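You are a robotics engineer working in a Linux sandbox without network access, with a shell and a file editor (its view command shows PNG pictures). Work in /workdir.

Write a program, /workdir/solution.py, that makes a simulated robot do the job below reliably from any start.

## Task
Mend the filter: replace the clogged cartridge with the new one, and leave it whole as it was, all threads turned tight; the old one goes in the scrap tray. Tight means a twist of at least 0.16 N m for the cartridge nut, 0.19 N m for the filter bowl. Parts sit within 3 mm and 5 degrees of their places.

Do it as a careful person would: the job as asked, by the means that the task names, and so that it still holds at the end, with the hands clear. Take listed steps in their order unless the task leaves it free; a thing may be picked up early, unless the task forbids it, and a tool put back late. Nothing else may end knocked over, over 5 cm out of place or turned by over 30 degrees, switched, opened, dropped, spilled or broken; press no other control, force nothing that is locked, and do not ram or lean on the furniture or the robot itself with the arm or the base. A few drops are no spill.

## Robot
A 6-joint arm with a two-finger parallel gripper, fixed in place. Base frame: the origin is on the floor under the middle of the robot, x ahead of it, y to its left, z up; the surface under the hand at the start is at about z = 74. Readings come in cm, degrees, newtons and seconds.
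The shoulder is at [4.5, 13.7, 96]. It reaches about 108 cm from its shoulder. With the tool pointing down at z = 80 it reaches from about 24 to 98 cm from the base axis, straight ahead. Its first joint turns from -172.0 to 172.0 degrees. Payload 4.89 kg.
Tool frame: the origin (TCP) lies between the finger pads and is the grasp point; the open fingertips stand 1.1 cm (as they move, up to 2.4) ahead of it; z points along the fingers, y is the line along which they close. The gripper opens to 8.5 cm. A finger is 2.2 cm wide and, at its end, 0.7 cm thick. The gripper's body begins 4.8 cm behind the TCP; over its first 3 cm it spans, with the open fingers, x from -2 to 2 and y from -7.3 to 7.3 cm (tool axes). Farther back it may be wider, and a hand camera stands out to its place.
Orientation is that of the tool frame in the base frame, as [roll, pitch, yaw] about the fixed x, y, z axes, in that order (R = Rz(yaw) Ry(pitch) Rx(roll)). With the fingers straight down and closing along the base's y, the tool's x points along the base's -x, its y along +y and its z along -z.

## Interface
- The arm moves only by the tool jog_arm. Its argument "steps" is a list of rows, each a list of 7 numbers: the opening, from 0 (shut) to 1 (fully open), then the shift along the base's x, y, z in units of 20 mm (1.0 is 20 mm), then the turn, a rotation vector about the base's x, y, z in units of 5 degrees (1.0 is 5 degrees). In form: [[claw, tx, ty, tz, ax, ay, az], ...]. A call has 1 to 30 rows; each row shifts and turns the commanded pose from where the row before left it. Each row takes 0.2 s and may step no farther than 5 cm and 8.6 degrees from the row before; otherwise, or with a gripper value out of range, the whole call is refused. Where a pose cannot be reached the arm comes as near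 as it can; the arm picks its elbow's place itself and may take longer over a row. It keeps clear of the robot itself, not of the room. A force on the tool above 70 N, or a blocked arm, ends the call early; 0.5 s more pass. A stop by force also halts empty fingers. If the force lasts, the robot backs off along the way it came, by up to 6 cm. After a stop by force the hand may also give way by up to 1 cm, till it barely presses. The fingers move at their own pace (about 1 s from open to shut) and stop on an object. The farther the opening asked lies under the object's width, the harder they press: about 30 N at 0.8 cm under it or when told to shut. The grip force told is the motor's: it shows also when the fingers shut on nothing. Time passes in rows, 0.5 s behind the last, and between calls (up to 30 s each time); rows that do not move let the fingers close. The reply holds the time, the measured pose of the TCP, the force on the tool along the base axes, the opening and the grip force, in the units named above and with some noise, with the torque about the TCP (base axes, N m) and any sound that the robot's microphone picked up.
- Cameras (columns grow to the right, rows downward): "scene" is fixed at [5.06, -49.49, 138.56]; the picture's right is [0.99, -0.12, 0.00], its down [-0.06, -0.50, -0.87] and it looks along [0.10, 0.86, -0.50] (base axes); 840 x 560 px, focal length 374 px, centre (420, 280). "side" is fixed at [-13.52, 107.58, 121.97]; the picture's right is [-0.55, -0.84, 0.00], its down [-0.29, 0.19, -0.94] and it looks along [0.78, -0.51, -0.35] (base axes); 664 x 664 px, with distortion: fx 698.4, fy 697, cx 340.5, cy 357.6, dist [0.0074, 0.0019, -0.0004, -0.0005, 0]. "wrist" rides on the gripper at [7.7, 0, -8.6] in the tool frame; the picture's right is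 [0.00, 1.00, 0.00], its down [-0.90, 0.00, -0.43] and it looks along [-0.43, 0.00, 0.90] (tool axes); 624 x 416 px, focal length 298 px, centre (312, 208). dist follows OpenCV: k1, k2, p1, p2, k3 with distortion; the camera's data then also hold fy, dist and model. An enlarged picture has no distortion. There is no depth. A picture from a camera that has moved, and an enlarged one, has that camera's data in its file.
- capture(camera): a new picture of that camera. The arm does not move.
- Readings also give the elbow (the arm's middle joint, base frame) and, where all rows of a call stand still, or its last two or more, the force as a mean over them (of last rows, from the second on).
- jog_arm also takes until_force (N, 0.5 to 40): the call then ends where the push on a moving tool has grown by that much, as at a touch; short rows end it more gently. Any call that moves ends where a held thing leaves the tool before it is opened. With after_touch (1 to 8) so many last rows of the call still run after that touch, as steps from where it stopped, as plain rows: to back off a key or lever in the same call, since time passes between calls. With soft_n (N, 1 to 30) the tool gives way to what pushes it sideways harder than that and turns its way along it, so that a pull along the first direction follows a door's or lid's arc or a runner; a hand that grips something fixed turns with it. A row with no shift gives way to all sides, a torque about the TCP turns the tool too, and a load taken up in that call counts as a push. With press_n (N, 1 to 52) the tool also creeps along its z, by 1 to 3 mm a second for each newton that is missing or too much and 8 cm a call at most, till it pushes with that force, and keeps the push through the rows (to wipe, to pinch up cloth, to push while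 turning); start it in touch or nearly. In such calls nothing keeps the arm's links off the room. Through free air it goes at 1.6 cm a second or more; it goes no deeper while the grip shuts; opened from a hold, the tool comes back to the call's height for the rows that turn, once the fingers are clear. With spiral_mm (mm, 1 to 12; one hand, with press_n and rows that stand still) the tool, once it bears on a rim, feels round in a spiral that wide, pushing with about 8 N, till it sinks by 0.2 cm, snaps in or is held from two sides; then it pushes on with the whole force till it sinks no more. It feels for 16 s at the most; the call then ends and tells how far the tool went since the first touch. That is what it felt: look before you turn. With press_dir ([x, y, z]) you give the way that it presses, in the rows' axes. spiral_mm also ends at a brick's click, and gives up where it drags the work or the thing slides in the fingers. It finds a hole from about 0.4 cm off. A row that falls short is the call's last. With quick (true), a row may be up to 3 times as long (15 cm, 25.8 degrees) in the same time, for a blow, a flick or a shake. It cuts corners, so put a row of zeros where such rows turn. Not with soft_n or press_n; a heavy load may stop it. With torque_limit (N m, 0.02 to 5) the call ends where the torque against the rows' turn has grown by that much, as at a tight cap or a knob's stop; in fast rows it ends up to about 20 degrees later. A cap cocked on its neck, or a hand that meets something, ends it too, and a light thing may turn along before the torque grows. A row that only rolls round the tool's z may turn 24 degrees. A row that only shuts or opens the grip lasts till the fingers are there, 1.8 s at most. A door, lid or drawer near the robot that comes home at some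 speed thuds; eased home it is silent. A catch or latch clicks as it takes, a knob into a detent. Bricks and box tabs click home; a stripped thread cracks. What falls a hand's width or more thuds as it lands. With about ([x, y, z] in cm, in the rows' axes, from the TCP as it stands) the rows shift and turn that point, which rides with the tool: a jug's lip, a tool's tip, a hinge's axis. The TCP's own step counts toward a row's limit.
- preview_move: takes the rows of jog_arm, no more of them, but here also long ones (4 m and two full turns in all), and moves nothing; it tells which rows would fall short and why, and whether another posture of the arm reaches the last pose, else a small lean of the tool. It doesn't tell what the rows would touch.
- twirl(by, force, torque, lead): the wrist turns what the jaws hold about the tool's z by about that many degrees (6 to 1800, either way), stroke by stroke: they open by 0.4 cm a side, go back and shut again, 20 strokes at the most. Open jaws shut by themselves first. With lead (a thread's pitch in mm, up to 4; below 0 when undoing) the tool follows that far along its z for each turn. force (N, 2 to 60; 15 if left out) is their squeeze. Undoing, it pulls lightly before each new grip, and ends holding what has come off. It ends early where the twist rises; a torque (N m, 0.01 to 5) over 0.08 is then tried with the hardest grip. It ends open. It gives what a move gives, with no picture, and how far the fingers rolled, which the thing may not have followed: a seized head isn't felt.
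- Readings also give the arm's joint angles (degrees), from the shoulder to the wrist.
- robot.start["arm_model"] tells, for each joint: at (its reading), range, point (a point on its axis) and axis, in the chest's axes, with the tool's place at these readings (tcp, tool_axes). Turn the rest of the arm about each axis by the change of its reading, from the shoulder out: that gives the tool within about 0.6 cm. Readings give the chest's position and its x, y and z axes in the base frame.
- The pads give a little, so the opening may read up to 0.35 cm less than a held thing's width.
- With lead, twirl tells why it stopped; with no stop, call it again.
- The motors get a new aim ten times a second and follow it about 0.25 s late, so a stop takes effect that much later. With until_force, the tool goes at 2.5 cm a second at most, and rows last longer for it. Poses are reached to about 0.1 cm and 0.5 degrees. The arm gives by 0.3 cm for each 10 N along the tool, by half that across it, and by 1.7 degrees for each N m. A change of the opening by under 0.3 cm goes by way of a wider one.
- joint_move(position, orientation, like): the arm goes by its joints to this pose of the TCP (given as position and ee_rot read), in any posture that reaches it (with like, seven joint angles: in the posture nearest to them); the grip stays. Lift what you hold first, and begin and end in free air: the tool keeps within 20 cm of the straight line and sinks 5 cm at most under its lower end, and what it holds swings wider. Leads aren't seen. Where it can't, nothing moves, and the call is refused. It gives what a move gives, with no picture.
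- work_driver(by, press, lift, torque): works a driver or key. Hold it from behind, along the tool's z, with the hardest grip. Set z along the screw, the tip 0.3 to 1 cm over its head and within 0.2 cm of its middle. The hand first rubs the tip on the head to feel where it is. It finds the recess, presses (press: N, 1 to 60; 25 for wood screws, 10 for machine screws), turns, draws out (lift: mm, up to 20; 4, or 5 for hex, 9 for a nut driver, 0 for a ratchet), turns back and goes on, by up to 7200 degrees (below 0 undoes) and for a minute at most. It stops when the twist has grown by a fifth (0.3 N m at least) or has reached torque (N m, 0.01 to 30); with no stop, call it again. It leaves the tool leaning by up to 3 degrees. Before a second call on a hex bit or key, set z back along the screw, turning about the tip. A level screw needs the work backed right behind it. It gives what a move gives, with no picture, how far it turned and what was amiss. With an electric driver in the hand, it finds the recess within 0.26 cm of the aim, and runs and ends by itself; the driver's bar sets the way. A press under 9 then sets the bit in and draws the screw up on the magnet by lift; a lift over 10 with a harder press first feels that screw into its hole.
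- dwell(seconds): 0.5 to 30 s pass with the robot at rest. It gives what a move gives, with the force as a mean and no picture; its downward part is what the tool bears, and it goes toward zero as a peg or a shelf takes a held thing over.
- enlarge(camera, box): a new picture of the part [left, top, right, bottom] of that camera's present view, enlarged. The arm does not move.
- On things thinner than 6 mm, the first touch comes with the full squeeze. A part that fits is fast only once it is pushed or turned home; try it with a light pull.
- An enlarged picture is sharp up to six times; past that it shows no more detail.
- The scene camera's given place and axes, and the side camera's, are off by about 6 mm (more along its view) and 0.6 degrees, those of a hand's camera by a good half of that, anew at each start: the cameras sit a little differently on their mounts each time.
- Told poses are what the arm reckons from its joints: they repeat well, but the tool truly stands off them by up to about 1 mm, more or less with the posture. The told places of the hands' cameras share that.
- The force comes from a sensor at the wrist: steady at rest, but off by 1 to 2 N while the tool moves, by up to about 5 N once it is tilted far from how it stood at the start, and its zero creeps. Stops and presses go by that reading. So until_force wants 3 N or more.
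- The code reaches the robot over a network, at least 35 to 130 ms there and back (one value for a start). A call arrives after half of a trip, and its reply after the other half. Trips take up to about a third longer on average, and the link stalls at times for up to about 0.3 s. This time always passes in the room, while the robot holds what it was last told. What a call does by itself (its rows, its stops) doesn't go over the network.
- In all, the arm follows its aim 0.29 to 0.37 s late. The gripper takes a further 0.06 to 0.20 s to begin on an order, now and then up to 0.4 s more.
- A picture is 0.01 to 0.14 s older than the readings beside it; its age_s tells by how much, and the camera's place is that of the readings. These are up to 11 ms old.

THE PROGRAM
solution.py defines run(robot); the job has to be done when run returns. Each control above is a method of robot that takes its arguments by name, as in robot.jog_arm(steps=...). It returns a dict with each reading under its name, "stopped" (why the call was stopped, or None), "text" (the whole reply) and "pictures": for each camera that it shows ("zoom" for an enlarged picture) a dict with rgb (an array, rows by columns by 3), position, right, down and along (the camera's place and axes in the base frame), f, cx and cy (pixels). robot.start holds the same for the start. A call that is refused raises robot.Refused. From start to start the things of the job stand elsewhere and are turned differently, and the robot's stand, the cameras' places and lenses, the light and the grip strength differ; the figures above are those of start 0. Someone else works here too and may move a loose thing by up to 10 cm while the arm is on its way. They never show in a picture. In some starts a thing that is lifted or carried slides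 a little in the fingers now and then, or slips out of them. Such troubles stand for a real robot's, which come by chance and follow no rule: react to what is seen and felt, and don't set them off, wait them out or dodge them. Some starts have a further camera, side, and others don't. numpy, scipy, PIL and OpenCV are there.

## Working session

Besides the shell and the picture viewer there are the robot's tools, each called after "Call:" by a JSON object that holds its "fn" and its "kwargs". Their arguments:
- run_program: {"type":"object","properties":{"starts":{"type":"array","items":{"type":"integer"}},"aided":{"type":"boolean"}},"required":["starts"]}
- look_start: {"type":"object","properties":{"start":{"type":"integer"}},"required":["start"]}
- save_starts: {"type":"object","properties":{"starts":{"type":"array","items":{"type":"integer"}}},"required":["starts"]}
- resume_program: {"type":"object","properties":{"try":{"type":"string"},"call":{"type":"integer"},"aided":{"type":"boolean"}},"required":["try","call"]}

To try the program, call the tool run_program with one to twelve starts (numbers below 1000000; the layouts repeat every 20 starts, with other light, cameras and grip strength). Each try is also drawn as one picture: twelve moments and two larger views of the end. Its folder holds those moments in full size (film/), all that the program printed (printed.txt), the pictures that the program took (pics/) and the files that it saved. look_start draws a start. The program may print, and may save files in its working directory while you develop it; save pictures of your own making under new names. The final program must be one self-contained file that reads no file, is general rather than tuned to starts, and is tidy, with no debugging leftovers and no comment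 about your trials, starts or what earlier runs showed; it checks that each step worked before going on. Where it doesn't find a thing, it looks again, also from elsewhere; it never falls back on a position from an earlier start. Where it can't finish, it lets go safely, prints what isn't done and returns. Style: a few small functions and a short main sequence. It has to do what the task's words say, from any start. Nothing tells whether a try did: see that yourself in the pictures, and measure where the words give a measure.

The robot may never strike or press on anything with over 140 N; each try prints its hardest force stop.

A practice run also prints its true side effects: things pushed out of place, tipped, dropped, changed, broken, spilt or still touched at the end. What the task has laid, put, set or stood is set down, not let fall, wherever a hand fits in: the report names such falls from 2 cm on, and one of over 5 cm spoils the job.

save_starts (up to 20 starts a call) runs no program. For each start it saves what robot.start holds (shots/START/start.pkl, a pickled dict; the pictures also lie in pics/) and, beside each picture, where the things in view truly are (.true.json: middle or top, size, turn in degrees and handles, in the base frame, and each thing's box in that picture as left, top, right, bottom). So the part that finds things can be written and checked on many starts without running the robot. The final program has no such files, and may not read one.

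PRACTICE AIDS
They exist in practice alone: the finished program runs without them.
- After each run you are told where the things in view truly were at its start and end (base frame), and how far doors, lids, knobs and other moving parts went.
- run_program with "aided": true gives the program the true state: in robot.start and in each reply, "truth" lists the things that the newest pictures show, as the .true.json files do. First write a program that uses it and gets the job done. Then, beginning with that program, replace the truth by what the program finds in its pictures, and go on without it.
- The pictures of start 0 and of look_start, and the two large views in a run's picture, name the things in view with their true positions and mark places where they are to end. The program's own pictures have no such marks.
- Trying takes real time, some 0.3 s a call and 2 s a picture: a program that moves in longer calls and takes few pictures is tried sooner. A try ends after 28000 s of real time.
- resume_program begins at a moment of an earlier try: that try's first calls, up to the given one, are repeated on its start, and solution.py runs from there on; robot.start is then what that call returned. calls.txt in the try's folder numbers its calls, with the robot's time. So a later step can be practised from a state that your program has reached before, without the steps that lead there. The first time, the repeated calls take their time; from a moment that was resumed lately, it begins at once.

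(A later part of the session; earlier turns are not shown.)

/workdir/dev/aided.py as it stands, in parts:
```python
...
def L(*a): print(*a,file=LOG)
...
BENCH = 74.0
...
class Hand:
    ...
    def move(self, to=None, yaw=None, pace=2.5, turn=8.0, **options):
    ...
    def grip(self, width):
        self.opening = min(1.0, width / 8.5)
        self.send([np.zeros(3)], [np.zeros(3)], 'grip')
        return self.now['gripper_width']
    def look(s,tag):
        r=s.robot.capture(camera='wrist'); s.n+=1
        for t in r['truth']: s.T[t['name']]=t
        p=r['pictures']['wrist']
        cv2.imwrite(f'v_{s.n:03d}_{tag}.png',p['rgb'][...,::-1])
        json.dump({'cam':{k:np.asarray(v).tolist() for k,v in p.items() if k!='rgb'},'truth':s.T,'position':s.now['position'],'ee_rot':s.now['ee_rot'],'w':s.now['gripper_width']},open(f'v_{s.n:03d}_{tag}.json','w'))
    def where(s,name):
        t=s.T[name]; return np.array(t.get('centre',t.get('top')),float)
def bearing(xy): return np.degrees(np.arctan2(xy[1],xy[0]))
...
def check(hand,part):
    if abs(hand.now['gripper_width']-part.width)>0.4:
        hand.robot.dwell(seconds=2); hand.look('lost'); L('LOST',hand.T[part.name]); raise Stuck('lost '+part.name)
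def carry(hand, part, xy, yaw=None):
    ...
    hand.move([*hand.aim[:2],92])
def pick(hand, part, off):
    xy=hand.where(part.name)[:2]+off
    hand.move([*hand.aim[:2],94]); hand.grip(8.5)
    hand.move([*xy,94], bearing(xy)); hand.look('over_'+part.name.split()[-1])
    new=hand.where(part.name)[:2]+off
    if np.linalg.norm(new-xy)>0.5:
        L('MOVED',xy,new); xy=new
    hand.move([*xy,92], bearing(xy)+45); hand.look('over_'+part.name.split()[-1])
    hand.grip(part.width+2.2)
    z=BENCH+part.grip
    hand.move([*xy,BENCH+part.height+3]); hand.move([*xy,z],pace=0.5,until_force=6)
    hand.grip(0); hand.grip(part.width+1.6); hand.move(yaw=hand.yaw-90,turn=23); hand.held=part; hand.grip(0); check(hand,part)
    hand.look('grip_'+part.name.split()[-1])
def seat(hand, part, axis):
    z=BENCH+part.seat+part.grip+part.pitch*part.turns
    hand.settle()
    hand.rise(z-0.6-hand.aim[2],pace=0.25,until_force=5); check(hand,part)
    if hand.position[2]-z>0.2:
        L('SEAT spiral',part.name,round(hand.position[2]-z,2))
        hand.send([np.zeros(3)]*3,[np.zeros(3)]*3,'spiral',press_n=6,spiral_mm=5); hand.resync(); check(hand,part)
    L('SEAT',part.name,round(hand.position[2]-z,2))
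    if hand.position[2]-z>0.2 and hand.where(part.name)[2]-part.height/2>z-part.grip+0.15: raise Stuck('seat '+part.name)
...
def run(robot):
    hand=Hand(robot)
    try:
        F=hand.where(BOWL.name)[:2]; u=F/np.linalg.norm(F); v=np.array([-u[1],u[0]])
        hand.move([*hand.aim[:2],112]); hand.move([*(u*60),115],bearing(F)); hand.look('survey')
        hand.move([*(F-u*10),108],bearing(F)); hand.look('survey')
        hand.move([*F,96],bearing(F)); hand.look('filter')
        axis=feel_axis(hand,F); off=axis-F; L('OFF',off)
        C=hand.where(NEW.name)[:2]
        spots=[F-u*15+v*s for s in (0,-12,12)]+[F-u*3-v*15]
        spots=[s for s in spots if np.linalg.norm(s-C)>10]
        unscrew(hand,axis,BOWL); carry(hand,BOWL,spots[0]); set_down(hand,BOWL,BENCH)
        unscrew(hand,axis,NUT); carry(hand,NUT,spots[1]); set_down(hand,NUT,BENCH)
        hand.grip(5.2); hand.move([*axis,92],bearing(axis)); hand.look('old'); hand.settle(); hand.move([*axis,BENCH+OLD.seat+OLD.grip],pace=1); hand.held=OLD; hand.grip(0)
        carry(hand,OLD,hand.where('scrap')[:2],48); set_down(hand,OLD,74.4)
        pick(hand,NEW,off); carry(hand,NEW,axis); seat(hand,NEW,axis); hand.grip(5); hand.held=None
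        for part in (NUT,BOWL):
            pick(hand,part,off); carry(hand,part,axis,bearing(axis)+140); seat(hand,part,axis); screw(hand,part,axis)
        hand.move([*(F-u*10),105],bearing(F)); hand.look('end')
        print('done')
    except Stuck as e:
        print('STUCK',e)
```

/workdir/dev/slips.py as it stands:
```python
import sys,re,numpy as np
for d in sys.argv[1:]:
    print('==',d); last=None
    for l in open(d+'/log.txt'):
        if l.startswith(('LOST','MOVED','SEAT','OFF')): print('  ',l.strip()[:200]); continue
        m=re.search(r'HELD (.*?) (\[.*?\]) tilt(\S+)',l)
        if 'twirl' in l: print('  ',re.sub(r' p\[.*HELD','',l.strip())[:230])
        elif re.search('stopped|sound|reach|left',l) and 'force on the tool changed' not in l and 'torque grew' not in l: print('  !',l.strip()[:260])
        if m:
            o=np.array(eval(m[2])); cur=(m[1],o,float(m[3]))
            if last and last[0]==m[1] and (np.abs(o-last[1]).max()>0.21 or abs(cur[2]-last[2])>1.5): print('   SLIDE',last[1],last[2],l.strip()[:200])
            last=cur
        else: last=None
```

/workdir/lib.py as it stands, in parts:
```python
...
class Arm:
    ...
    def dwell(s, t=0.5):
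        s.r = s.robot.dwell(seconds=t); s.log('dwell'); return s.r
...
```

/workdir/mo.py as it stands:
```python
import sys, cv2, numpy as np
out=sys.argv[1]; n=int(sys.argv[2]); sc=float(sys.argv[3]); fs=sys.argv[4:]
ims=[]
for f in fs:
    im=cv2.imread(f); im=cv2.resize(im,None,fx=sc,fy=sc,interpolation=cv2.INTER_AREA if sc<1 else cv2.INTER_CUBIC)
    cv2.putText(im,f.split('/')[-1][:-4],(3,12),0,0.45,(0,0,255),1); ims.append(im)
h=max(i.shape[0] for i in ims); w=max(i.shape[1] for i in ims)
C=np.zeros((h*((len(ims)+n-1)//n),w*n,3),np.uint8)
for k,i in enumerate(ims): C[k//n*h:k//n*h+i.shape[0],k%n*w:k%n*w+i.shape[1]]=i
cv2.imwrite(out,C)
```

Call:
{"fn": "run_program", "kwargs": {"starts": [2,3,4,5,6,7,8,13], "aided": true}}

```text
start 2: the program ran to its end; ended at 441 s after 229 calls; force stops 0; side effects: none; picture: runs/016_start2/film.png
truly, at the start (base frame, cm): new cartridge middle [89.3, 33.8, 76.7], turned 28.0 degrees; cartridge nut middle [70.0, 41.7, 83.8], turned -45.0 degrees; filter bowl middle [70.0, 41.7, 81.8], turned -45.0 degrees; clogged cartridge middle [70.0, 41.7, 80.1], turned -45.0 degrees; scrap top [59.4, 62.2, 74.4], turned -42.0 degrees
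truly, at the end (base frame, cm): new cartridge middle [70.1, 41.8, 80.1], turned 82.0 degrees; cartridge nut middle [70.0, 41.7, 83.8], turned 44.0 degrees; filter bowl middle [53.1, 40.7, 78.4], turned -64.0 degrees; clogged cartridge middle [59.4, 62.3, 77.1], turned -27.0 degrees; scrap top [59.4, 62.2, 74.4], turned -42.0 degrees; scrap tray middle [59.4, 62.2, 75.7], turned -42.0 degrees
STUCK lost filter bowl

start 3: the program ran to its end; ended at 543 s after 263 calls; force stops 0; side effects: none; picture: runs/016_start3/film.png
truly, at the start (base frame, cm): new cartridge middle [69.4, 24.3, 76.7], turned -125.0 degrees; cartridge nut middle [66.5, 45.3, 83.8], turned -45.0 degrees; filter bowl middle [66.5, 45.3, 81.8], turned -45.0 degrees; clogged cartridge middle [66.5, 45.3, 80.1], turned -45.0 degrees; scrap top [55.9, 65.8, 74.4], turned -42.0 degrees
truly, at the end (base frame, cm): new cartridge middle [66.5, 45.2, 80.1], turned -66.0 degrees; cartridge nut middle [66.5, 45.3, 83.8], turned 118.0 degrees; filter bowl middle [66.5, 45.3, 81.8], turned -175.0 degrees; clogged cartridge middle [55.8, 65.8, 77.1], turned -31.0 degrees; scrap top [55.9, 65.8, 74.4], turned -42.0 degrees; scrap tray middle [55.9, 65.8, 75.7], turned -42.0 degrees
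done

start 4: the program ran to its end; ended at 513 s after 263 calls; force stops 0; side effects: none; picture: runs/016_start4/film.png
truly, at the start (base frame, cm): new cartridge middle [84.3, 40.1, 76.7], turned 127.0 degrees; cartridge nut middle [66.5, 45.3, 83.8], turned -45.0 degrees; filter bowl middle [66.5, 45.3, 81.8], turned -45.0 degrees; clogged cartridge middle [66.5, 45.3, 80.1], turned -45.0 degrees; scrap top [55.8, 65.8, 74.4], turned -42.0 degrees
truly, at the end (base frame, cm): new cartridge middle [66.5, 45.3, 80.1], turned -180.0 degrees; cartridge nut middle [66.4, 45.3, 83.8], turned 44.0 degrees; filter bowl middle [66.5, 45.3, 81.8], turned -173.0 degrees; clogged cartridge middle [55.8, 65.8, 77.1], turned -31.0 degrees; scrap top [55.8, 65.8, 74.4], turned -42.0 degrees; scrap tray middle [55.8, 65.8, 75.7], turned -42.0 degrees
done

start 5: the program ran to its end; ended at 533 s after 258 calls; force stops 0; side effects: none; picture: runs/016_start5/film.png
truly, at the start (base frame, cm): new cartridge middle [71.3, 35.8, 76.7], turned 94.0 degrees; cartridge nut middle [77.1, 41.7, 83.8], turned -45.0 degrees; filter bowl middle [77.1, 41.7, 81.8], turned -45.0 degrees; clogged cartridge middle [77.1, 41.7, 80.1], turned -45.0 degrees; scrap top [66.5, 62.2, 74.4], turned -42.0 degrees
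truly, at the end (base frame, cm): new cartridge middle [77.1, 41.7, 80.1], turned 140.0 degrees; cartridge nut middle [77.1, 41.7, 83.8], turned 58.0 degrees; filter bowl middle [77.1, 41.7, 81.8], turned -174.0 degrees; clogged cartridge middle [66.5, 62.2, 77.1], turned -27.0 degrees; scrap top [66.5, 62.2, 74.4], turned -42.0 degrees; scrap tray middle [66.5, 62.2, 75.7], turned -42.0 degrees
done

start 6: the program ran to its end; ended at 523 s after 253 calls; force stops 0; side effects: none; picture: runs/016_start6/film.png
truly, at the start (base frame, cm): new cartridge middle [78.2, 31.6, 76.7], turned 150.0 degrees; cartridge nut middle [70.0, 48.8, 83.8], turned -45.0 degrees; filter bowl middle [70.0, 48.8, 81.8], turned -45.0 degrees; clogged cartridge middle [70.0, 48.8, 80.1], turned -45.0 degrees; scrap top [59.4, 69.3, 74.4], turned -42.0 degrees
truly, at the end (base frame, cm): new cartridge middle [70.1, 48.8, 80.1], turned -153.0 degrees; cartridge nut middle [70.0, 48.8, 83.8], turned 44.0 degrees; filter bowl middle [70.0, 48.8, 81.8], turned -173.0 degrees; clogged cartridge middle [59.5, 69.3, 77.1], turned -31.0 degrees; scrap top [59.4, 69.3, 74.4], turned -42.0 degrees; scrap tray middle [59.4, 69.3, 75.7], turned -42.0 degrees
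done

start 7: the program ran to its end; ended at 523 s after 261 calls; force stops 0; side effects: none; picture: runs/016_start7/film.png
truly, at the start (base frame, cm): new cartridge middle [75.4, 30.3, 76.7], turned 71.0 degrees; cartridge nut middle [62.9, 41.7, 83.8], turned -45.0 degrees; filter bowl middle [62.9, 41.7, 81.8], turned -45.0 degrees; clogged cartridge middle [62.9, 41.7, 80.1], turned -45.0 degrees; scrap top [52.3, 62.2, 74.4], turned -42.0 degrees
truly, at the end (base frame, cm): new cartridge middle [62.9, 41.8, 80.1], turned 129.0 degrees; cartridge nut middle [62.9, 41.7, 83.8], turned 45.0 degrees; filter bowl middle [62.9, 41.7, 81.8], turned -171.0 degrees; clogged cartridge middle [52.3, 62.2, 77.1], turned -29.0 degrees; scrap top [52.3, 62.2, 74.4], turned -42.0 degrees; scrap tray middle [52.3, 62.2, 75.7], turned -42.0 degrees
done

start 8: the program ran to its end; ended at 542 s after 259 calls; force stops 0; side effects: none; picture: runs/016_start8/film.png
truly, at the start (base frame, cm): new cartridge middle [50.4, 42.6, 76.7], turned 165.0 degrees; cartridge nut middle [62.9, 34.7, 83.8], turned -45.0 degrees; filter bowl middle [62.9, 34.7, 81.8], turned -45.0 degrees; clogged cartridge middle [62.9, 34.7, 80.1], turned -45.0 degrees; scrap top [52.3, 55.2, 74.4], turned -42.0 degrees
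truly, at the end (base frame, cm): new cartridge middle [63.0, 34.7, 80.1], turned -162.0 degrees; cartridge nut middle [62.9, 34.7, 83.8], turned 44.0 degrees; filter bowl middle [62.9, 34.7, 81.8], turned -169.0 degrees; clogged cartridge middle [52.4, 55.1, 77.1], turned -26.0 degrees; scrap top [52.3, 55.2, 74.4], turned -42.0 degrees; scrap tray middle [52.3, 55.2, 75.7], turned -42.0 degrees
done

start 13: the program ran to its end; ended at 255 s after 146 calls; force stops 0; side effects: none; picture: runs/016_start13/film.png
truly, at the start (base frame, cm): new cartridge middle [62.2, 56.2, 76.7], turned -36.0 degrees; cartridge nut middle [55.9, 48.8, 83.8], turned -45.0 degrees; filter bowl middle [55.9, 48.8, 81.8], turned -45.0 degrees; clogged cartridge middle [55.9, 48.8, 80.1], turned -45.0 degrees; scrap top [45.3, 69.3, 74.4], turned -42.0 degrees
truly, at the end (base frame, cm): new cartridge middle [63.7, 66.1, 76.7], turned -35.0 degrees; cartridge nut middle [52.6, 29.9, 74.9], turned -132.0 degrees; filter bowl middle [44.5, 39.0, 78.4], turned 3.0 degrees; clogged cartridge middle [45.3, 69.3, 77.1], turned -38.0 degrees; scrap top [45.3, 69.3, 74.4], turned -42.0 degrees; scrap tray middle [45.3, 69.3, 75.7], turned -42.0 degrees; leaflet middle [71.8, 83.3, 87.3], turned -47.0 degrees
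STUCK lost new cartridge
```

```bash
cd /workdir; python3 dev/slips.py runs/016* | sed 's/, /,/g'
```

```text
== runs/016_start13
   OFF [ 0.04313778 -0.06212329]
   LOST {'name': 'new cartridge','centre': [63.7,66.1,76.7],'size': [3.4,3.4,5.5],'yaw': -35.0,'tilt': 0,'foot_top_z': [74.0,79.5]}
== runs/016_start2
   OFF [0.00053962 0.01587482]
   SEAT new cartridge 0.02
   SEAT cartridge nut 0.03
   213 twirl t416.2 cartridge nut [-0.0,0.0,1.6] tilt0 at[70.0,41.7,83.8] fingers rolled: 8.0 strokes: 2 stopped: the twist at the wrist rose to the torque asked for
   LOST {'name': 'filter bowl','centre': [53.1,40.7,78.4],'size': [5.6,5.5,8.8],'yaw': -64.0,'tilt': 0,'foot_top_z': [74.0,82.8]}
== runs/016_start3
   OFF [-0.03247432 -0.03041485]
   SLIDE [-0.  -0.   1.6] 0.0 114 move t214.5 p[47.39,46.7,88.3] F[0.9,0.9,-0.1] Tz-0.03 w2.4 g30 HELD cartridge nut [-0.0,-0.0,1.2] tilt0 at[47.4,46.7,87.1]
   SLIDE [-0.  -0.   1.2] 0.0 116 move t216.8 p[47.36,46.71,77.97] F[0.2,1.1,-0.2] Tz-0.01 w2.4 g30 HELD cartridge nut [0.1,0.0,0.9] tilt0 at[47.3,46.7,77.1]
   SLIDE [-0.  -0.1  0.9] 0.0 118 grip t222.0 p[47.36,46.73,76.42] F[0.07,0.53,0.59] Tz0.0 w4.48 g0 HELD cartridge nut [0.1,0.0,1.5] tilt0 at[47.3,46.7,74.9]
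   SEAT new cartridge 0.04
   SEAT cartridge nut -0.09
   216 twirl t434.3 cartridge nut [0.0,0.0,1.7] tilt0 at[66.5,45.3,83.8] fingers rolled: 8.0 strokes: 2 stopped: the twist at the wrist rose to the torque asked for
   SEAT filter bowl 0.05
   260 twirl t538.7 filter bowl [0.0,-0.0,1.9] tilt0 at[66.5,45.3,81.8] fingers rolled: 8.0 strokes: 2 stopped: the twist at the wrist rose to the torque asked for
== runs/016_start4
   OFF [-0.07674993 -0.04009382]
   SEAT new cartridge 0.06
   SEAT cartridge nut 0.04
   218 twirl t402.4 cartridge nut [0.1,-0.0,1.6] tilt0 at[66.4,45.3,83.8] fingers rolled: 9.0 strokes: 2 stopped: the twist at the wrist rose to the torque asked for
   SEAT filter bowl 0.12
   260 twirl t509.8 filter bowl [-0.1,-0.0,2.0] tilt0 at[66.5,45.3,81.8] fingers rolled: 9.0 strokes: 2 stopped: the twist at the wrist rose to the torque asked for
== runs/016_start5
   OFF [0.01330212 0.01389562]
   SLIDE [-0.  -0.1  2. ] 0.0 58 move t103.4 p[69.53,24.07,92.16] F[0.4,0.4,0.1] Tz0.01 w5.4 g29 HELD filter bowl [-0.1,0.0,2.3] tilt0 at[69.6,24.1,89.9]
   SEAT new cartridge 0.06
   SEAT cartridge nut -0.06
   213 twirl t420.5 cartridge nut [-0.1,0.0,1.5] tilt0 at[77.1,41.7,83.8] fingers rolled: 8.0 strokes: 2 stopped: the twist at the wrist rose to the torque asked for
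   SEAT filter bowl 0.11
   255 twirl t528.8 filter bowl [-0.0,-0.0,2.0] tilt0 at[77.1,41.7,81.8] fingers rolled: 18.0 strokes: 2 stopped: the twist at the wrist rose to the torque asked for
== runs/016_start6
   OFF [ 0.01530985 -0.0032704 ]
   SEAT new cartridge -0.0
   SEAT cartridge nut 0.03
   208 twirl t413.9 cartridge nut [0.0,0.0,1.6] tilt0 at[70.0,48.8,83.8] fingers rolled: 8.0 strokes: 2 stopped: the twist at the wrist rose to the torque asked for
   SEAT filter bowl 0.03
   250 twirl t518.5 filter bowl [0.0,-0.0,1.9] tilt0 at[70.0,48.8,81.8] fingers rolled: 8.0 strokes: 2 stopped: the twist at the wrist rose to the torque asked for
== runs/016_start7
   OFF [0.04226517 0.03150084]
   SEAT new cartridge 0.07
   SEAT cartridge nut -0.01
   214 twirl t409.9 cartridge nut [0.0,-0.0,1.6] tilt0 at[62.9,41.7,83.8] fingers rolled: 8.0 strokes: 2 stopped: the twist at the wrist rose to the torque asked for
   SEAT filter bowl 0.1
   258 twirl t519.2 filter bowl [0.0,0.0,2.0] tilt0 at[62.9,41.7,81.8] fingers rolled: 19.0 strokes: 2 stopped: the twist at the wrist rose to the torque asked for
== runs/016_start8
   OFF [0.02114404 0.00166158]
   SEAT new cartridge 0.06
   SEAT cartridge nut 0.05
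   212 twirl t423.5 cartridge nut [-0.0,-0.0,1.6] tilt0 at[62.9,34.7,83.8] fingers rolled: 8.0 strokes: 2 stopped: the twist at the wrist rose to the torque asked for
   SEAT filter bowl 0.05
   256 twirl t538.1 filter bowl [-0.0,0.0,1.9] tilt0 at[62.9,34.7,81.8] fingers rolled: 13.0 strokes: 2 stopped: the twist at the wrist rose to the torque asked for
```

```bash
cd /workdir; for s in 13 2; do tail -12 runs/016_start$s/log.txt | sed 's/, /,/g' | cut -c1-130; python3 - <<E
import json,glob
for f in sorted(glob.glob('runs/016_start$s/v_*.json'))[-4:]:
    d=json.load(open(f)); print(f[-28:],d['position'],d['truth']['new cartridge']['centre'],d['truth']['filter bowl']['centre'])
E
done; grep -E '^(11[0-9]) ' runs/016_start3/log.txt | sed 's/, /,/g' | cut -c1-150
```

```text
132 move t235.2 p[45.4,69.33,93.99] F[1.6,-0.7,-0.4] Tz-0.01 w5.36 g0 
133 grip t236.6 p[45.4,69.34,94.0] F[1.31,-0.2,-0.58] Tz-0.01 w8.52 g0 
134 move t239.1 p[62.4,56.12,94.01] F[0.7,-0.7,-0.1] Tz-0.01 w8.52 g0 
136 move t241.1 p[62.38,56.17,92.09] F[0.7,-0.3,-0.6] Tz-0.01 w8.52 g0 
138 grip t242.4 p[62.38,56.16,92.02] F[0.41,-0.55,-0.36] Tz-0.01 w5.64 g0 
139 move t243.9 p[62.39,56.16,82.58] F[0.7,-0.3,-0.7] Tz0.01 w5.64 g0 
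140 move t246.1 p[62.4,56.16,78.76] F[0.9,-0.4,-0.5] Tz0.01 w5.64 g0 
141 grip t247.8 p[62.4,56.16,78.76] F[0.79,-0.68,-0.67] Tz0.0 w0.0 g20 
142 grip t249.5 p[62.4,56.16,78.76] F[0.99,-0.4,-0.93] Tz0.0 w4.96 g0 
143 move t250.9 p[62.37,56.13,78.73] F[0.0,-0.6,-0.5] Tz0.0 w4.96 g0 
144 grip t252.6 p[62.37,56.12,78.73] F[0.48,-0.55,-0.63] Tz0.0 w0.0 g28 HELD new cartridge [-0.7,10.0,2.1] tilt0 at[63.7,66.1,76.7
LOST {'name': 'new cartridge','centre': [63.7,66.1,76.7],'size': [3.4,3.4,5.5],'yaw': -35.0,'tilt': 0,'foot_top_z': [74.0,79.5]}
13/v_127_held_cartridge.json [45.37, 69.31, 90.43] [62.2, 56.2, 76.7] [44.5, 39.0, 78.4]
13/v_135_over_cartridge.json [62.4, 56.12, 94.01] [62.2, 56.2, 76.7] [44.5, 39.0, 78.4]
13/v_137_over_cartridge.json [62.38, 56.17, 92.09] [62.2, 56.2, 76.7] [44.5, 39.0, 78.4]
/016_start13/v_145_lost.json [62.37, 56.12, 78.73] [63.7, 66.1, 76.7] [44.5, 39.0, 78.4]
215 move t418.6 p[70.01,41.74,94.04] F[0.68,-0.85,0.3] Tz-0.03 w4.0 g0 
216 grip t420.1 p[70.01,41.73,94.05] F[0.76,-0.99,0.48] Tz-0.03 w8.51 g0 
217 move t424.1 p[57.18,34.19,94.04] F[0.7,-1.0,0.6] Tz-0.01 w8.51 g0 
219 move t426.1 p[57.2,34.21,91.99] F[0.8,-1.0,0.5] Tz-0.03 w8.51 g0 
221 grip t427.3 p[57.2,34.2,91.99] F[0.71,-0.62,0.82] Tz-0.03 w7.71 g0 
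222 move t428.6 p[57.18,34.2,85.79] F[0.4,-0.5,0.4] Tz-0.02 w7.71 g0 
223 move t430.3 p[57.21,34.21,84.16] F[0.4,-0.7,1.3] Tz0.0 w7.71 g1  stopped in row 6: the force on the tool changed by as much as
224 grip t432.4 p[57.43,34.14,84.73] F[1.83,-2.97,9.11] Tz-0.05 w0.0 g30 
225 grip t435.2 p[57.46,34.13,84.84] F[0.68,-1.18,2.21] Tz0.0 w7.17 g0 
226 move t436.8 p[57.17,34.24,84.13] F[0.6,-0.9,-0.2] Tz-0.01 w7.17 g0 
227 grip t438.7 p[57.17,34.24,84.13] F[0.95,-0.55,-0.03] Tz0.0 w0.0 g32 HELD filter bowl [5.5,5.3,5.7] tilt0 at[53.1,40.7,78.4]
LOST {'name': 'filter bowl','centre': [53.1,40.7,78.4],'size': [5.6,5.5,8.8],'yaw': -64.0,'tilt': 0,'foot_top_z': [74.0,82.8]}
6_start2/v_171_held_nut.json [69.89, 41.76, 88.27] [70.1, 41.8, 80.1] [57.2, 34.2, 78.4]
_start2/v_218_over_bowl.json [57.18, 34.19, 94.04] [70.1, 41.8, 80.1] [57.2, 34.2, 78.4]
_start2/v_220_over_bowl.json [57.2, 34.21, 91.99] [70.1, 41.8, 80.1] [57.2, 34.2, 78.4]
s/016_start2/v_228_lost.json [57.17, 34.24, 84.13] [70.1, 41.8, 80.1] [53.1, 40.7, 78.4]
110 move t207.1 p[66.44,45.29,85.98] F[0.7,0.4,-0.3] Tz-0.02 w2.48 g30 HELD cartridge nut [-0.0,-0.0,1.6] tilt0 at[66.4,45.3,84.4]
111 move t208.0 p[66.44,45.29,85.98] F[0.5,0.6,-0.4] Tz-0.02 w2.48 g30 HELD cartridge nut [-0.0,-0.0,1.6] tilt0 at[66.4,45.3,84.4]
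112 move t209.0 p[66.44,45.27,86.51] F[0.3,0.6,-0.1] Tz-0.03 w2.48 g30 HELD cartridge nut [-0.0,-0.0,1.6] tilt0 at[66.4,45.3,84.9]
113 move t210.1 p[66.42,45.27,88.31] F[0.0,0.4,0.1] Tz-0.03 w2.48 g30 HELD cartridge nut [-0.0,-0.0,1.6] tilt0 at[66.4,45.3,86.7]
114 move t214.5 p[47.39,46.7,88.3] F[0.9,0.9,-0.1] Tz-0.03 w2.4 g30 HELD cartridge nut [-0.0,-0.0,1.2] tilt0 at[47.4,46.7,87.1]
116 move t216.8 p[47.36,46.71,77.97] F[0.2,1.1,-0.2] Tz-0.01 w2.4 g30 HELD cartridge nut [0.1,0.0,0.9] tilt0 at[47.3,46.7,77.1]
117 move t220.7 p[47.36,46.73,76.42] F[-0.1,0.2,0.9] Tz-0.01 w2.4 g30 HELD cartridge nut [-0.0,-0.1,0.9] tilt0 at[47.4,46.7,75.5] stopped in row 16: t
118 grip t222.0 p[47.36,46.73,76.42] F[0.07,0.53,0.59] Tz0.0 w4.48 g0 HELD cartridge nut [0.1,0.0,1.5] tilt0 at[47.3,46.7,74.9]
119 move t224.2 p[47.34,46.73,92.03] F[1.3,1.1,-0.8] Tz-0.02 w4.48 g0 
```

```bash
cd /workdir; python3 - <<'E'
s=open('dev/aided.py').read()
a=s.index('def pick('); b=s.index('def seat(')
s=s[:a]+'''def pick(hand, part, off):
    for k in range(4):
        xy=hand.where(part.name)[:2]+off
        hand.move([*hand.aim[:2],96]); hand.grip(8.5)
        hand.move([*xy,96], bearing(xy)); hand.look('over_'+part.name.split()[-1])
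        hand.move([*xy,BENCH+part.height+3], bearing(xy)+45); hand.look('hover_'+part.name.split()[-1])
        new=hand.where(part.name)[:2]+off
        if np.linalg.norm(new-xy)>0.5:
            L('MOVED hover',part.name,xy,new); continue
        hand.grip(part.width+2.2)
        hand.move([*xy,BENCH+part.grip],pace=0.5,until_force=6); hand.look('around_'+part.name.split()[-1])
        new=hand.where(part.name)[:2]+off
        if np.linalg.norm(new-xy)>0.5:
            L('MOVED low',part.name,xy,new); continue
        break
    hand.grip(0); hand.grip(part.width+1.6); hand.move(yaw=hand.yaw-90,turn=23); hand.held=part; hand.grip(0); check(hand,part)
    hand.look('grip_'+part.name.split()[-1])
'''+s[b:]
s=s.replace("hand.robot.dwell(seconds=2); hand.look('lost');","hand.robot.dwell(seconds=2); hand.look('lost'); hand.move([*hand.aim[:2],104]); hand.look('lost');")
s=s.replace("        print('done')\n","")
open('dev/aided.py','w').write(s)
E
sed -i "s/if 'twirl' in l: print/if 'twirl' in l and 'rose to' in l: pass\n        elif 'twirl' in l: print/; s/if l.startswith(('LOST','MOVED','SEAT','OFF'))/if l.startswith(('LOST','MOVED','SEAT spiral'))/" dev/slips.py
cp dev/aided.py solution.py
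```

```text
(no output)
```

Call:
{"fn": "run_program", "kwargs": {"starts": [9,10,11,12,14,15,16,17,18,19,22,33], "aided": true}}

```text
start 9: the program ran to its end; ended at 554 s after 269 calls; force stops 0; side effects: none; picture: runs/017_start9/film.png
truly, at the start (base frame, cm): new cartridge middle [51.1, 36.7, 76.7], turned 43.0 degrees; cartridge nut middle [59.4, 45.3, 83.8], turned -45.0 degrees; filter bowl middle [59.4, 45.3, 81.8], turned -45.0 degrees; clogged cartridge middle [59.4, 45.3, 80.1], turned -45.0 degrees; scrap top [48.8, 65.8, 74.4], turned -42.0 degrees; scrap tray middle [48.8, 65.8, 75.7], turned -42.0 degrees
truly, at the end (base frame, cm): new cartridge middle [59.4, 45.2, 80.1], turned 82.0 degrees; cartridge nut middle [59.4, 45.3, 83.8], turned 47.0 degrees; filter bowl middle [59.4, 45.3, 81.8], turned -171.0 degrees; clogged cartridge middle [48.8, 65.8, 77.1], turned -34.0 degrees; scrap top [48.8, 65.8, 74.4], turned -42.0 degrees; scrap tray middle [48.8, 65.8, 75.7], turned -42.0 degrees

start 10: the program ran to its end; ended at 215 s after 119 calls; force stops 0; side effects: none; picture: runs/017_start10/film.png
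truly, at the start (base frame, cm): new cartridge middle [48.7, 31.0, 76.7], turned 91.0 degrees; cartridge nut middle [55.9, 41.7, 83.8], turned -45.0 degrees; filter bowl middle [55.9, 41.7, 81.8], turned -45.0 degrees; clogged cartridge middle [55.9, 41.7, 80.1], turned -45.0 degrees; scrap top [45.3, 62.2, 74.4], turned -42.0 degrees
truly, at the end (base frame, cm): new cartridge middle [48.7, 31.0, 76.7], turned 91.0 degrees; cartridge nut middle [65.0, 41.9, 75.3], turned -118.0 degrees; filter bowl middle [36.6, 42.4, 78.4], turned 17.0 degrees; clogged cartridge middle [55.9, 41.7, 80.1], turned -45.0 degrees; scrap top [45.3, 62.2, 74.4], turned -42.0 degrees
STUCK lost cartridge nut

start 11: the program ran to its end; ended at 530 s after 256 calls; force stops 0; side effects: none; picture: runs/017_start11/film.png
truly, at the start (base frame, cm): new cartridge middle [54.7, 49.1, 76.7], turned -136.0 degrees; cartridge nut middle [66.4, 52.4, 83.8], turned -45.0 degrees; filter bowl middle [66.4, 52.4, 81.8], turned -45.0 degrees; clogged cartridge middle [66.4, 52.4, 80.1], turned -45.0 degrees; scrap top [55.8, 72.9, 74.4], turned -42.0 degrees
truly, at the end (base frame, cm): new cartridge middle [66.4, 52.4, 80.1], turned -95.0 degrees; cartridge nut middle [66.4, 52.4, 83.8], turned 46.0 degrees; filter bowl middle [66.4, 52.4, 81.8], turned -168.0 degrees; clogged cartridge middle [55.7, 73.0, 77.1], turned -35.0 degrees; scrap top [55.8, 72.9, 74.4], turned -42.0 degrees; scrap tray middle [55.8, 72.9, 75.7], turned -42.0 degrees

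start 12: the program ran to its end; ended at 519 s after 258 calls; force stops 0; side effects: none; picture: runs/017_start12/film.png
truly, at the start (base frame, cm): new cartridge middle [55.5, 34.4, 76.7], turned -179.0 degrees; cartridge nut middle [70.0, 34.7, 83.8], turned -45.0 degrees; filter bowl middle [70.0, 34.7, 81.8], turned -45.0 degrees; clogged cartridge middle [70.0, 34.7, 80.1], turned -45.0 degrees
truly, at the end (base frame, cm): new cartridge middle [70.0, 34.7, 80.1], turned -139.0 degrees; cartridge nut middle [70.0, 34.7, 83.8], turned 40.0 degrees; filter bowl middle [70.0, 34.7, 81.8], turned -172.0 degrees; clogged cartridge middle [59.4, 55.2, 77.1], turned -24.0 degrees; scrap top [59.4, 55.2, 74.4], turned -42.0 degrees; scrap tray middle [59.4, 55.2, 75.7], turned -42.0 degrees

start 14: the program ran to its end; ended at 563 s after 264 calls; force stops 0; side effects: none; picture: runs/017_start14/film.png
truly, at the start (base frame, cm): new cartridge middle [82.9, 26.3, 76.7], turned -5.0 degrees; cartridge nut middle [70.0, 41.7, 83.8], turned -45.0 degrees; filter bowl middle [70.0, 41.7, 81.8], turned -45.0 degrees; clogged cartridge middle [70.0, 41.7, 80.1], turned -45.0 degrees; scrap top [59.4, 62.2, 74.4], turned -42.0 degrees
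truly, at the end (base frame, cm): new cartridge middle [70.1, 41.7, 80.1], turned 53.0 degrees; cartridge nut middle [70.0, 41.7, 83.8], turned 43.0 degrees; filter bowl middle [70.0, 41.7, 81.8], turned -173.0 degrees; clogged cartridge middle [59.4, 62.3, 77.1], turned -28.0 degrees; scrap top [59.4, 62.3, 74.4], turned -42.0 degrees; scrap tray middle [59.4, 62.3, 75.7], turned -42.0 degrees

start 15: the program ran to its end; ended at 523 s after 259 calls; force stops 0; side effects: none; picture: runs/017_start15/film.png
truly, at the start (base frame, cm): new cartridge middle [66.0, 26.4, 76.7], turned 81.0 degrees; cartridge nut middle [55.9, 48.8, 83.8], turned -45.0 degrees; filter bowl middle [55.9, 48.8, 81.8], turned -45.0 degrees; clogged cartridge middle [55.9, 48.8, 80.1], turned -45.0 degrees; scrap top [45.3, 69.3, 74.4], turned -42.0 degrees
truly, at the end (base frame, cm): new cartridge middle [55.9, 48.8, 80.1], turned 146.0 degrees; cartridge nut middle [55.9, 48.8, 83.8], turned 47.0 degrees; filter bowl middle [55.9, 48.8, 81.8], turned -170.0 degrees; clogged cartridge middle [45.4, 69.3, 77.1], turned -38.0 degrees; scrap top [45.3, 69.3, 74.4], turned -42.0 degrees; scrap tray middle [45.3, 69.3, 75.7], turned -42.0 degrees

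start 16: the program ran to its end; ended at 483 s after 247 calls; force stops 0; side effects: none; picture: runs/017_start16/film.png
truly, at the start (base frame, cm): new cartridge middle [55.9, 30.1, 76.7], turned -74.0 degrees; cartridge nut middle [55.9, 41.7, 83.8], turned -45.0 degrees; filter bowl middle [55.9, 41.7, 81.8], turned -45.0 degrees; clogged cartridge middle [55.9, 41.7, 80.1], turned -45.0 degrees; scrap top [45.3, 62.2, 74.4], turned -42.0 degrees
truly, at the end (base frame, cm): new cartridge middle [55.8, 41.7, 80.1], turned -96.0 degrees; cartridge nut middle [55.9, 41.7, 84.0], turned 8.0 degrees; filter bowl middle [55.9, 41.7, 81.8], turned -165.0 degrees; clogged cartridge middle [45.4, 62.3, 77.1], turned -26.0 degrees; scrap top [45.3, 62.2, 74.4], turned -42.0 degrees; scrap tray middle [45.3, 62.2, 75.7], turned -42.0 degrees

start 17: the program ran to its end; ended at 542 s after 270 calls; force stops 0; side effects: none; picture: runs/017_start17/film.png
truly, at the start (base frame, cm): new cartridge middle [53.9, 35.6, 76.7], turned 38.0 degrees; cartridge nut middle [66.5, 45.3, 83.8], turned -45.0 degrees; filter bowl middle [66.5, 45.3, 81.8], turned -45.0 degrees; clogged cartridge middle [66.5, 45.3, 80.1], turned -45.0 degrees; scrap top [55.8, 65.8, 74.4], turned -42.0 degrees; scrap tray middle [55.8, 65.8, 75.7], turned -42.0 degrees
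truly, at the end (base frame, cm): new cartridge middle [66.5, 45.2, 80.1], turned 79.0 degrees; cartridge nut middle [66.5, 45.3, 83.8], turned 45.0 degrees; filter bowl middle [66.5, 45.3, 81.8], turned -170.0 degrees; clogged cartridge middle [55.8, 65.8, 77.1], turned -31.0 degrees; scrap top [55.8, 65.8, 74.4], turned -42.0 degrees; scrap tray middle [55.8, 65.8, 75.7], turned -42.0 degrees

start 18: the program ran to its end; ended at 535 s after 260 calls; force stops 0; side effects: none; picture: runs/017_start18/film.png
truly, at the start (base frame, cm): new cartridge middle [71.1, 23.9, 76.7], turned -98.0 degrees; cartridge nut middle [59.4, 45.3, 83.8], turned -45.0 degrees; filter bowl middle [59.4, 45.3, 81.8], turned -45.0 degrees; clogged cartridge middle [59.4, 45.3, 80.1], turned -45.0 degrees; scrap top [48.8, 65.8, 74.4], turned -42.0 degrees; scrap tray middle [48.8, 65.8, 75.7], turned -42.0 degrees
truly, at the end (base frame, cm): new cartridge middle [59.4, 45.3, 80.1], turned -36.0 degrees; cartridge nut middle [59.4, 45.3, 83.8], turned 46.0 degrees; filter bowl middle [59.4, 45.3, 81.8], turned -174.0 degrees; clogged cartridge middle [48.8, 65.7, 77.1], turned -30.0 degrees; scrap top [48.8, 65.8, 74.4], turned -42.0 degrees; scrap tray middle [48.8, 65.8, 75.7], turned -42.0 degrees

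start 19: the program ran to its end; ended at 556 s after 264 calls; force stops 0; side effects: none; picture: runs/017_start19/film.png
truly, at the start (base frame, cm): new cartridge middle [73.1, 40.4, 76.7], turned 40.0 degrees; cartridge nut middle [66.5, 52.3, 83.8], turned -45.0 degrees; filter bowl middle [66.5, 52.3, 81.8], turned -45.0 degrees; clogged cartridge middle [66.5, 52.3, 80.1], turned -45.0 degrees; scrap top [55.9, 72.8, 74.4], turned -42.0 degrees
truly, at the end (base frame, cm): new cartridge middle [66.5, 52.3, 80.1], turned 94.0 degrees; cartridge nut middle [66.5, 52.3, 83.8], turned 45.0 degrees; filter bowl middle [66.5, 52.3, 81.8], turned -173.0 degrees; clogged cartridge middle [55.8, 72.8, 77.1], turned -35.0 degrees; scrap top [55.9, 72.8, 74.4], turned -42.0 degrees; scrap tray middle [55.9, 72.8, 75.7], turned -42.0 degrees

start 22: the program ran to its end; ended at 272 s after 148 calls; force stops 0; side effects: none; picture: runs/017_start22/film.png
truly, at the start (base frame, cm): new cartridge middle [89.3, 33.8, 76.7], turned 28.0 degrees; cartridge nut middle [70.0, 41.7, 83.8], turned -45.0 degrees; filter bowl middle [70.0, 41.7, 81.8], turned -45.0 degrees; clogged cartridge middle [70.0, 41.7, 80.1], turned -45.0 degrees; scrap top [59.4, 62.2, 74.4], turned -42.0 degrees
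truly, at the end (base frame, cm): new cartridge middle [88.4, 34.0, 76.7], turned -45.0 degrees; cartridge nut middle [63.3, 23.6, 74.9], turned -128.0 degrees; filter bowl middle [57.2, 34.1, 78.4], turned 3.0 degrees; clogged cartridge middle [59.4, 62.2, 77.1], turned -28.0 degrees; scrap top [59.4, 62.2, 74.4], turned -42.0 degrees; scrap tray middle [59.4, 62.2, 75.7], turned -42.0 degrees
STUCK lost new cartridge

start 33: the program ran to its end; ended at 545 s after 259 calls; force stops 0; side effects: none; picture: runs/017_start33/film.png
truly, at the start (base frame, cm): new cartridge middle [62.2, 56.2, 76.7], turned -36.0 degrees; cartridge nut middle [55.9, 48.8, 83.8], turned -45.0 degrees; filter bowl middle [55.9, 48.8, 81.8], turned -45.0 degrees; clogged cartridge middle [55.9, 48.8, 80.1], turned -45.0 degrees; scrap top [45.3, 69.3, 74.4], turned -42.0 degrees
truly, at the end (base frame, cm): new cartridge middle [55.9, 48.8, 80.1], turned 8.0 degrees; cartridge nut middle [55.9, 48.8, 83.8], turned 48.0 degrees; filter bowl middle [55.9, 48.8, 81.8], turned -170.0 degrees; clogged cartridge middle [45.3, 69.3, 77.1], turned -38.0 degrees; scrap top [45.3, 69.3, 74.4], turned -42.0 degrees; scrap tray middle [45.3, 69.3, 75.7], turned -42.0 degrees
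```

```bash
cd /workdir; python3 dev/slips.py runs/017* | sed 's/, /,/g'
```

```text
== runs/017_start10
  ! 115 move t210.2 p[62.35,27.99,88.28] F[0.6,-0.2,0.5] Tz-0.01 w0.0 g23 HELD cartridge nut [2.8,3.1,13.0] tilt90 at[58.5,29.5,75.3] heard: thud stopped in row 21: the held thing left the tool; the commanded pose is
   SLIDE [-0.  -0.   1.6] 0.0 115 move t210.2 p[62.35,27.99,88.28] F[0.6,-0.2,0.5] Tz-0.01 w0.0 g23 HELD cartridge nut [2.8,3.1,13.0] tilt90 at[58.5,29.5,75.3] heard: thud stopped in row 21: the held thing left the tool; t
   SLIDE [ 2.8  3.1 13. ] 90.0 117 move t215.0 p[62.33,28.02,104.08] F[0.0,0.4,-0.2] Tz-0.03 w0.0 g24 HELD cartridge nut [-8.5,11.2,28.8] tilt90 at[65.0,41.9,75.3]
   LOST {'name': 'cartridge nut','centre': [65.0,41.9,75.3],'size': [2.5,2.5,1.8],'yaw': -118.0,'tilt': 90,'foot_top_z': [73.7,76.8]}
== runs/017_start11
== runs/017_start12
== runs/017_start14
== runs/017_start15
== runs/017_start16
   SLIDE [-0.1  0.   1.9] 0.0 57 move t95.7 p[55.84,41.74,92.11] F[-0.1,0.1,-1.0] Tz-0.01 w5.48 g17 HELD filter bowl [-0.0,0.0,3.3] tilt0 at[55.8,41.7,88.8]
   SLIDE [-0.   0.   3.3] 0.0 58 move t100.2 p[43.89,32.78,92.08] F[-0.5,0.5,-0.2] Tz0.0 w5.48 g38 HELD filter bowl [0.2,-0.1,3.3] tilt6 at[43.8,32.6,88.8]
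   SLIDE [ 0.3 -0.   3.2] 6.0 62 grip t104.8 p[43.87,32.8,81.94] F[0.12,0.26,0.44] Tz-0.01 w7.55 g0 HELD filter bowl [0.7,-0.1,3.5] tilt0 at[43.4,32.3,78.4]
   SLIDE [-0.1  0.   1.6] 1.0 170 move t291.4 p[55.75,41.78,88.25] F[0.4,0.1,-0.1] Tz0.01 w2.41 g43 HELD cartridge nut [-0.1,-0.0,1.2] tilt0 at[55.7,41.8,87.0]
   201 twirl t364.6 cartridge nut [-0.1,0.0,1.2] tilt0 at[55.9,41.7,84.0] fingers rolled: 150.0 strokes: 2
   SLIDE [0.  0.  1.9] 0.0 217 move t386.3 p[43.27,32.39,92.07] F[0.3,-0.1,-0.3] Tz0.0 w5.51 g39 HELD filter bowl [-0.0,0.0,2.7] tilt0 at[43.3,32.4,89.4]
   SEAT spiral filter bowl 0.79
  ! 222 spiral t403.7 p[55.83,41.75,85.09] F[-0.37,-0.77,5.93] Tz0.02 w5.51 g40 HELD filter bowl [0.1,0.0,2.7] tilt0 at[55.9,41.7,82.4] the tool went since the first touch: [0.0,0.0,0.0] stopped in row 3: it sank and bears again,or is held from two side
== runs/017_start17
   MOVED hover new cartridge [53.85377325 35.55256945] [52.55377325 41.85256945]
== runs/017_start18
== runs/017_start19
== runs/017_start22
  ! 134 move t255.2 p[88.29,34.55,95.87] F[-0.4,0.2,0.4] Tz0.01 w8.48 g0  out of reach,approached as far as the arm can: row 17 (row 17: joint
  ! 146 move t271.9 p[88.24,34.64,83.8] F[0.0,0.0,1.2] Tz0.0 w0.0 g28 HELD new cartridge [-0.4,-0.5,7.1] tilt0 at[88.4,34.0,76.7] stopped in row 3: the held thing left the tool; the commanded pose is
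   SLIDE [-0.4 -0.5  5.2] 0.0 146 move t271.9 p[88.24,34.64,83.8] F[0.0,0.0,1.2] Tz0.0 w0.0 g28 HELD new cartridge [-0.4,-0.5,7.1] tilt0 at[88.4,34.0,76.7] stopped in row 3: the held thing left the tool; the commanded pose
   LOST {'name': 'new cartridge','centre': [88.4,34.0,76.7],'size': [3.4,3.4,5.5],'yaw': -45.0,'tilt': 0,'foot_top_z': [74.0,79.5]}
== runs/017_start33
== runs/017_start9
   MOVED hover new cartridge [51.05789634 36.61839614] [45.95789634 33.71839614]
```

```bash
cd /workdir; python3 mo.py m.png 4 0.72 runs/017_start10/v_*lost.png runs/017_start16/v_*held_bowl.png runs/017_start15/v_*{over,hover,around}_nut.png runs/017_start15/v_*end.png  runs/017_start19/v_*_{over,hover,around}_bowl.png runs/017_start16/v_*over_cartridge.png runs/017_start16/v_*around_cartridge.png  $(ls runs/017_start16/v_*held_nut.png)
```

```text
(no output)
```

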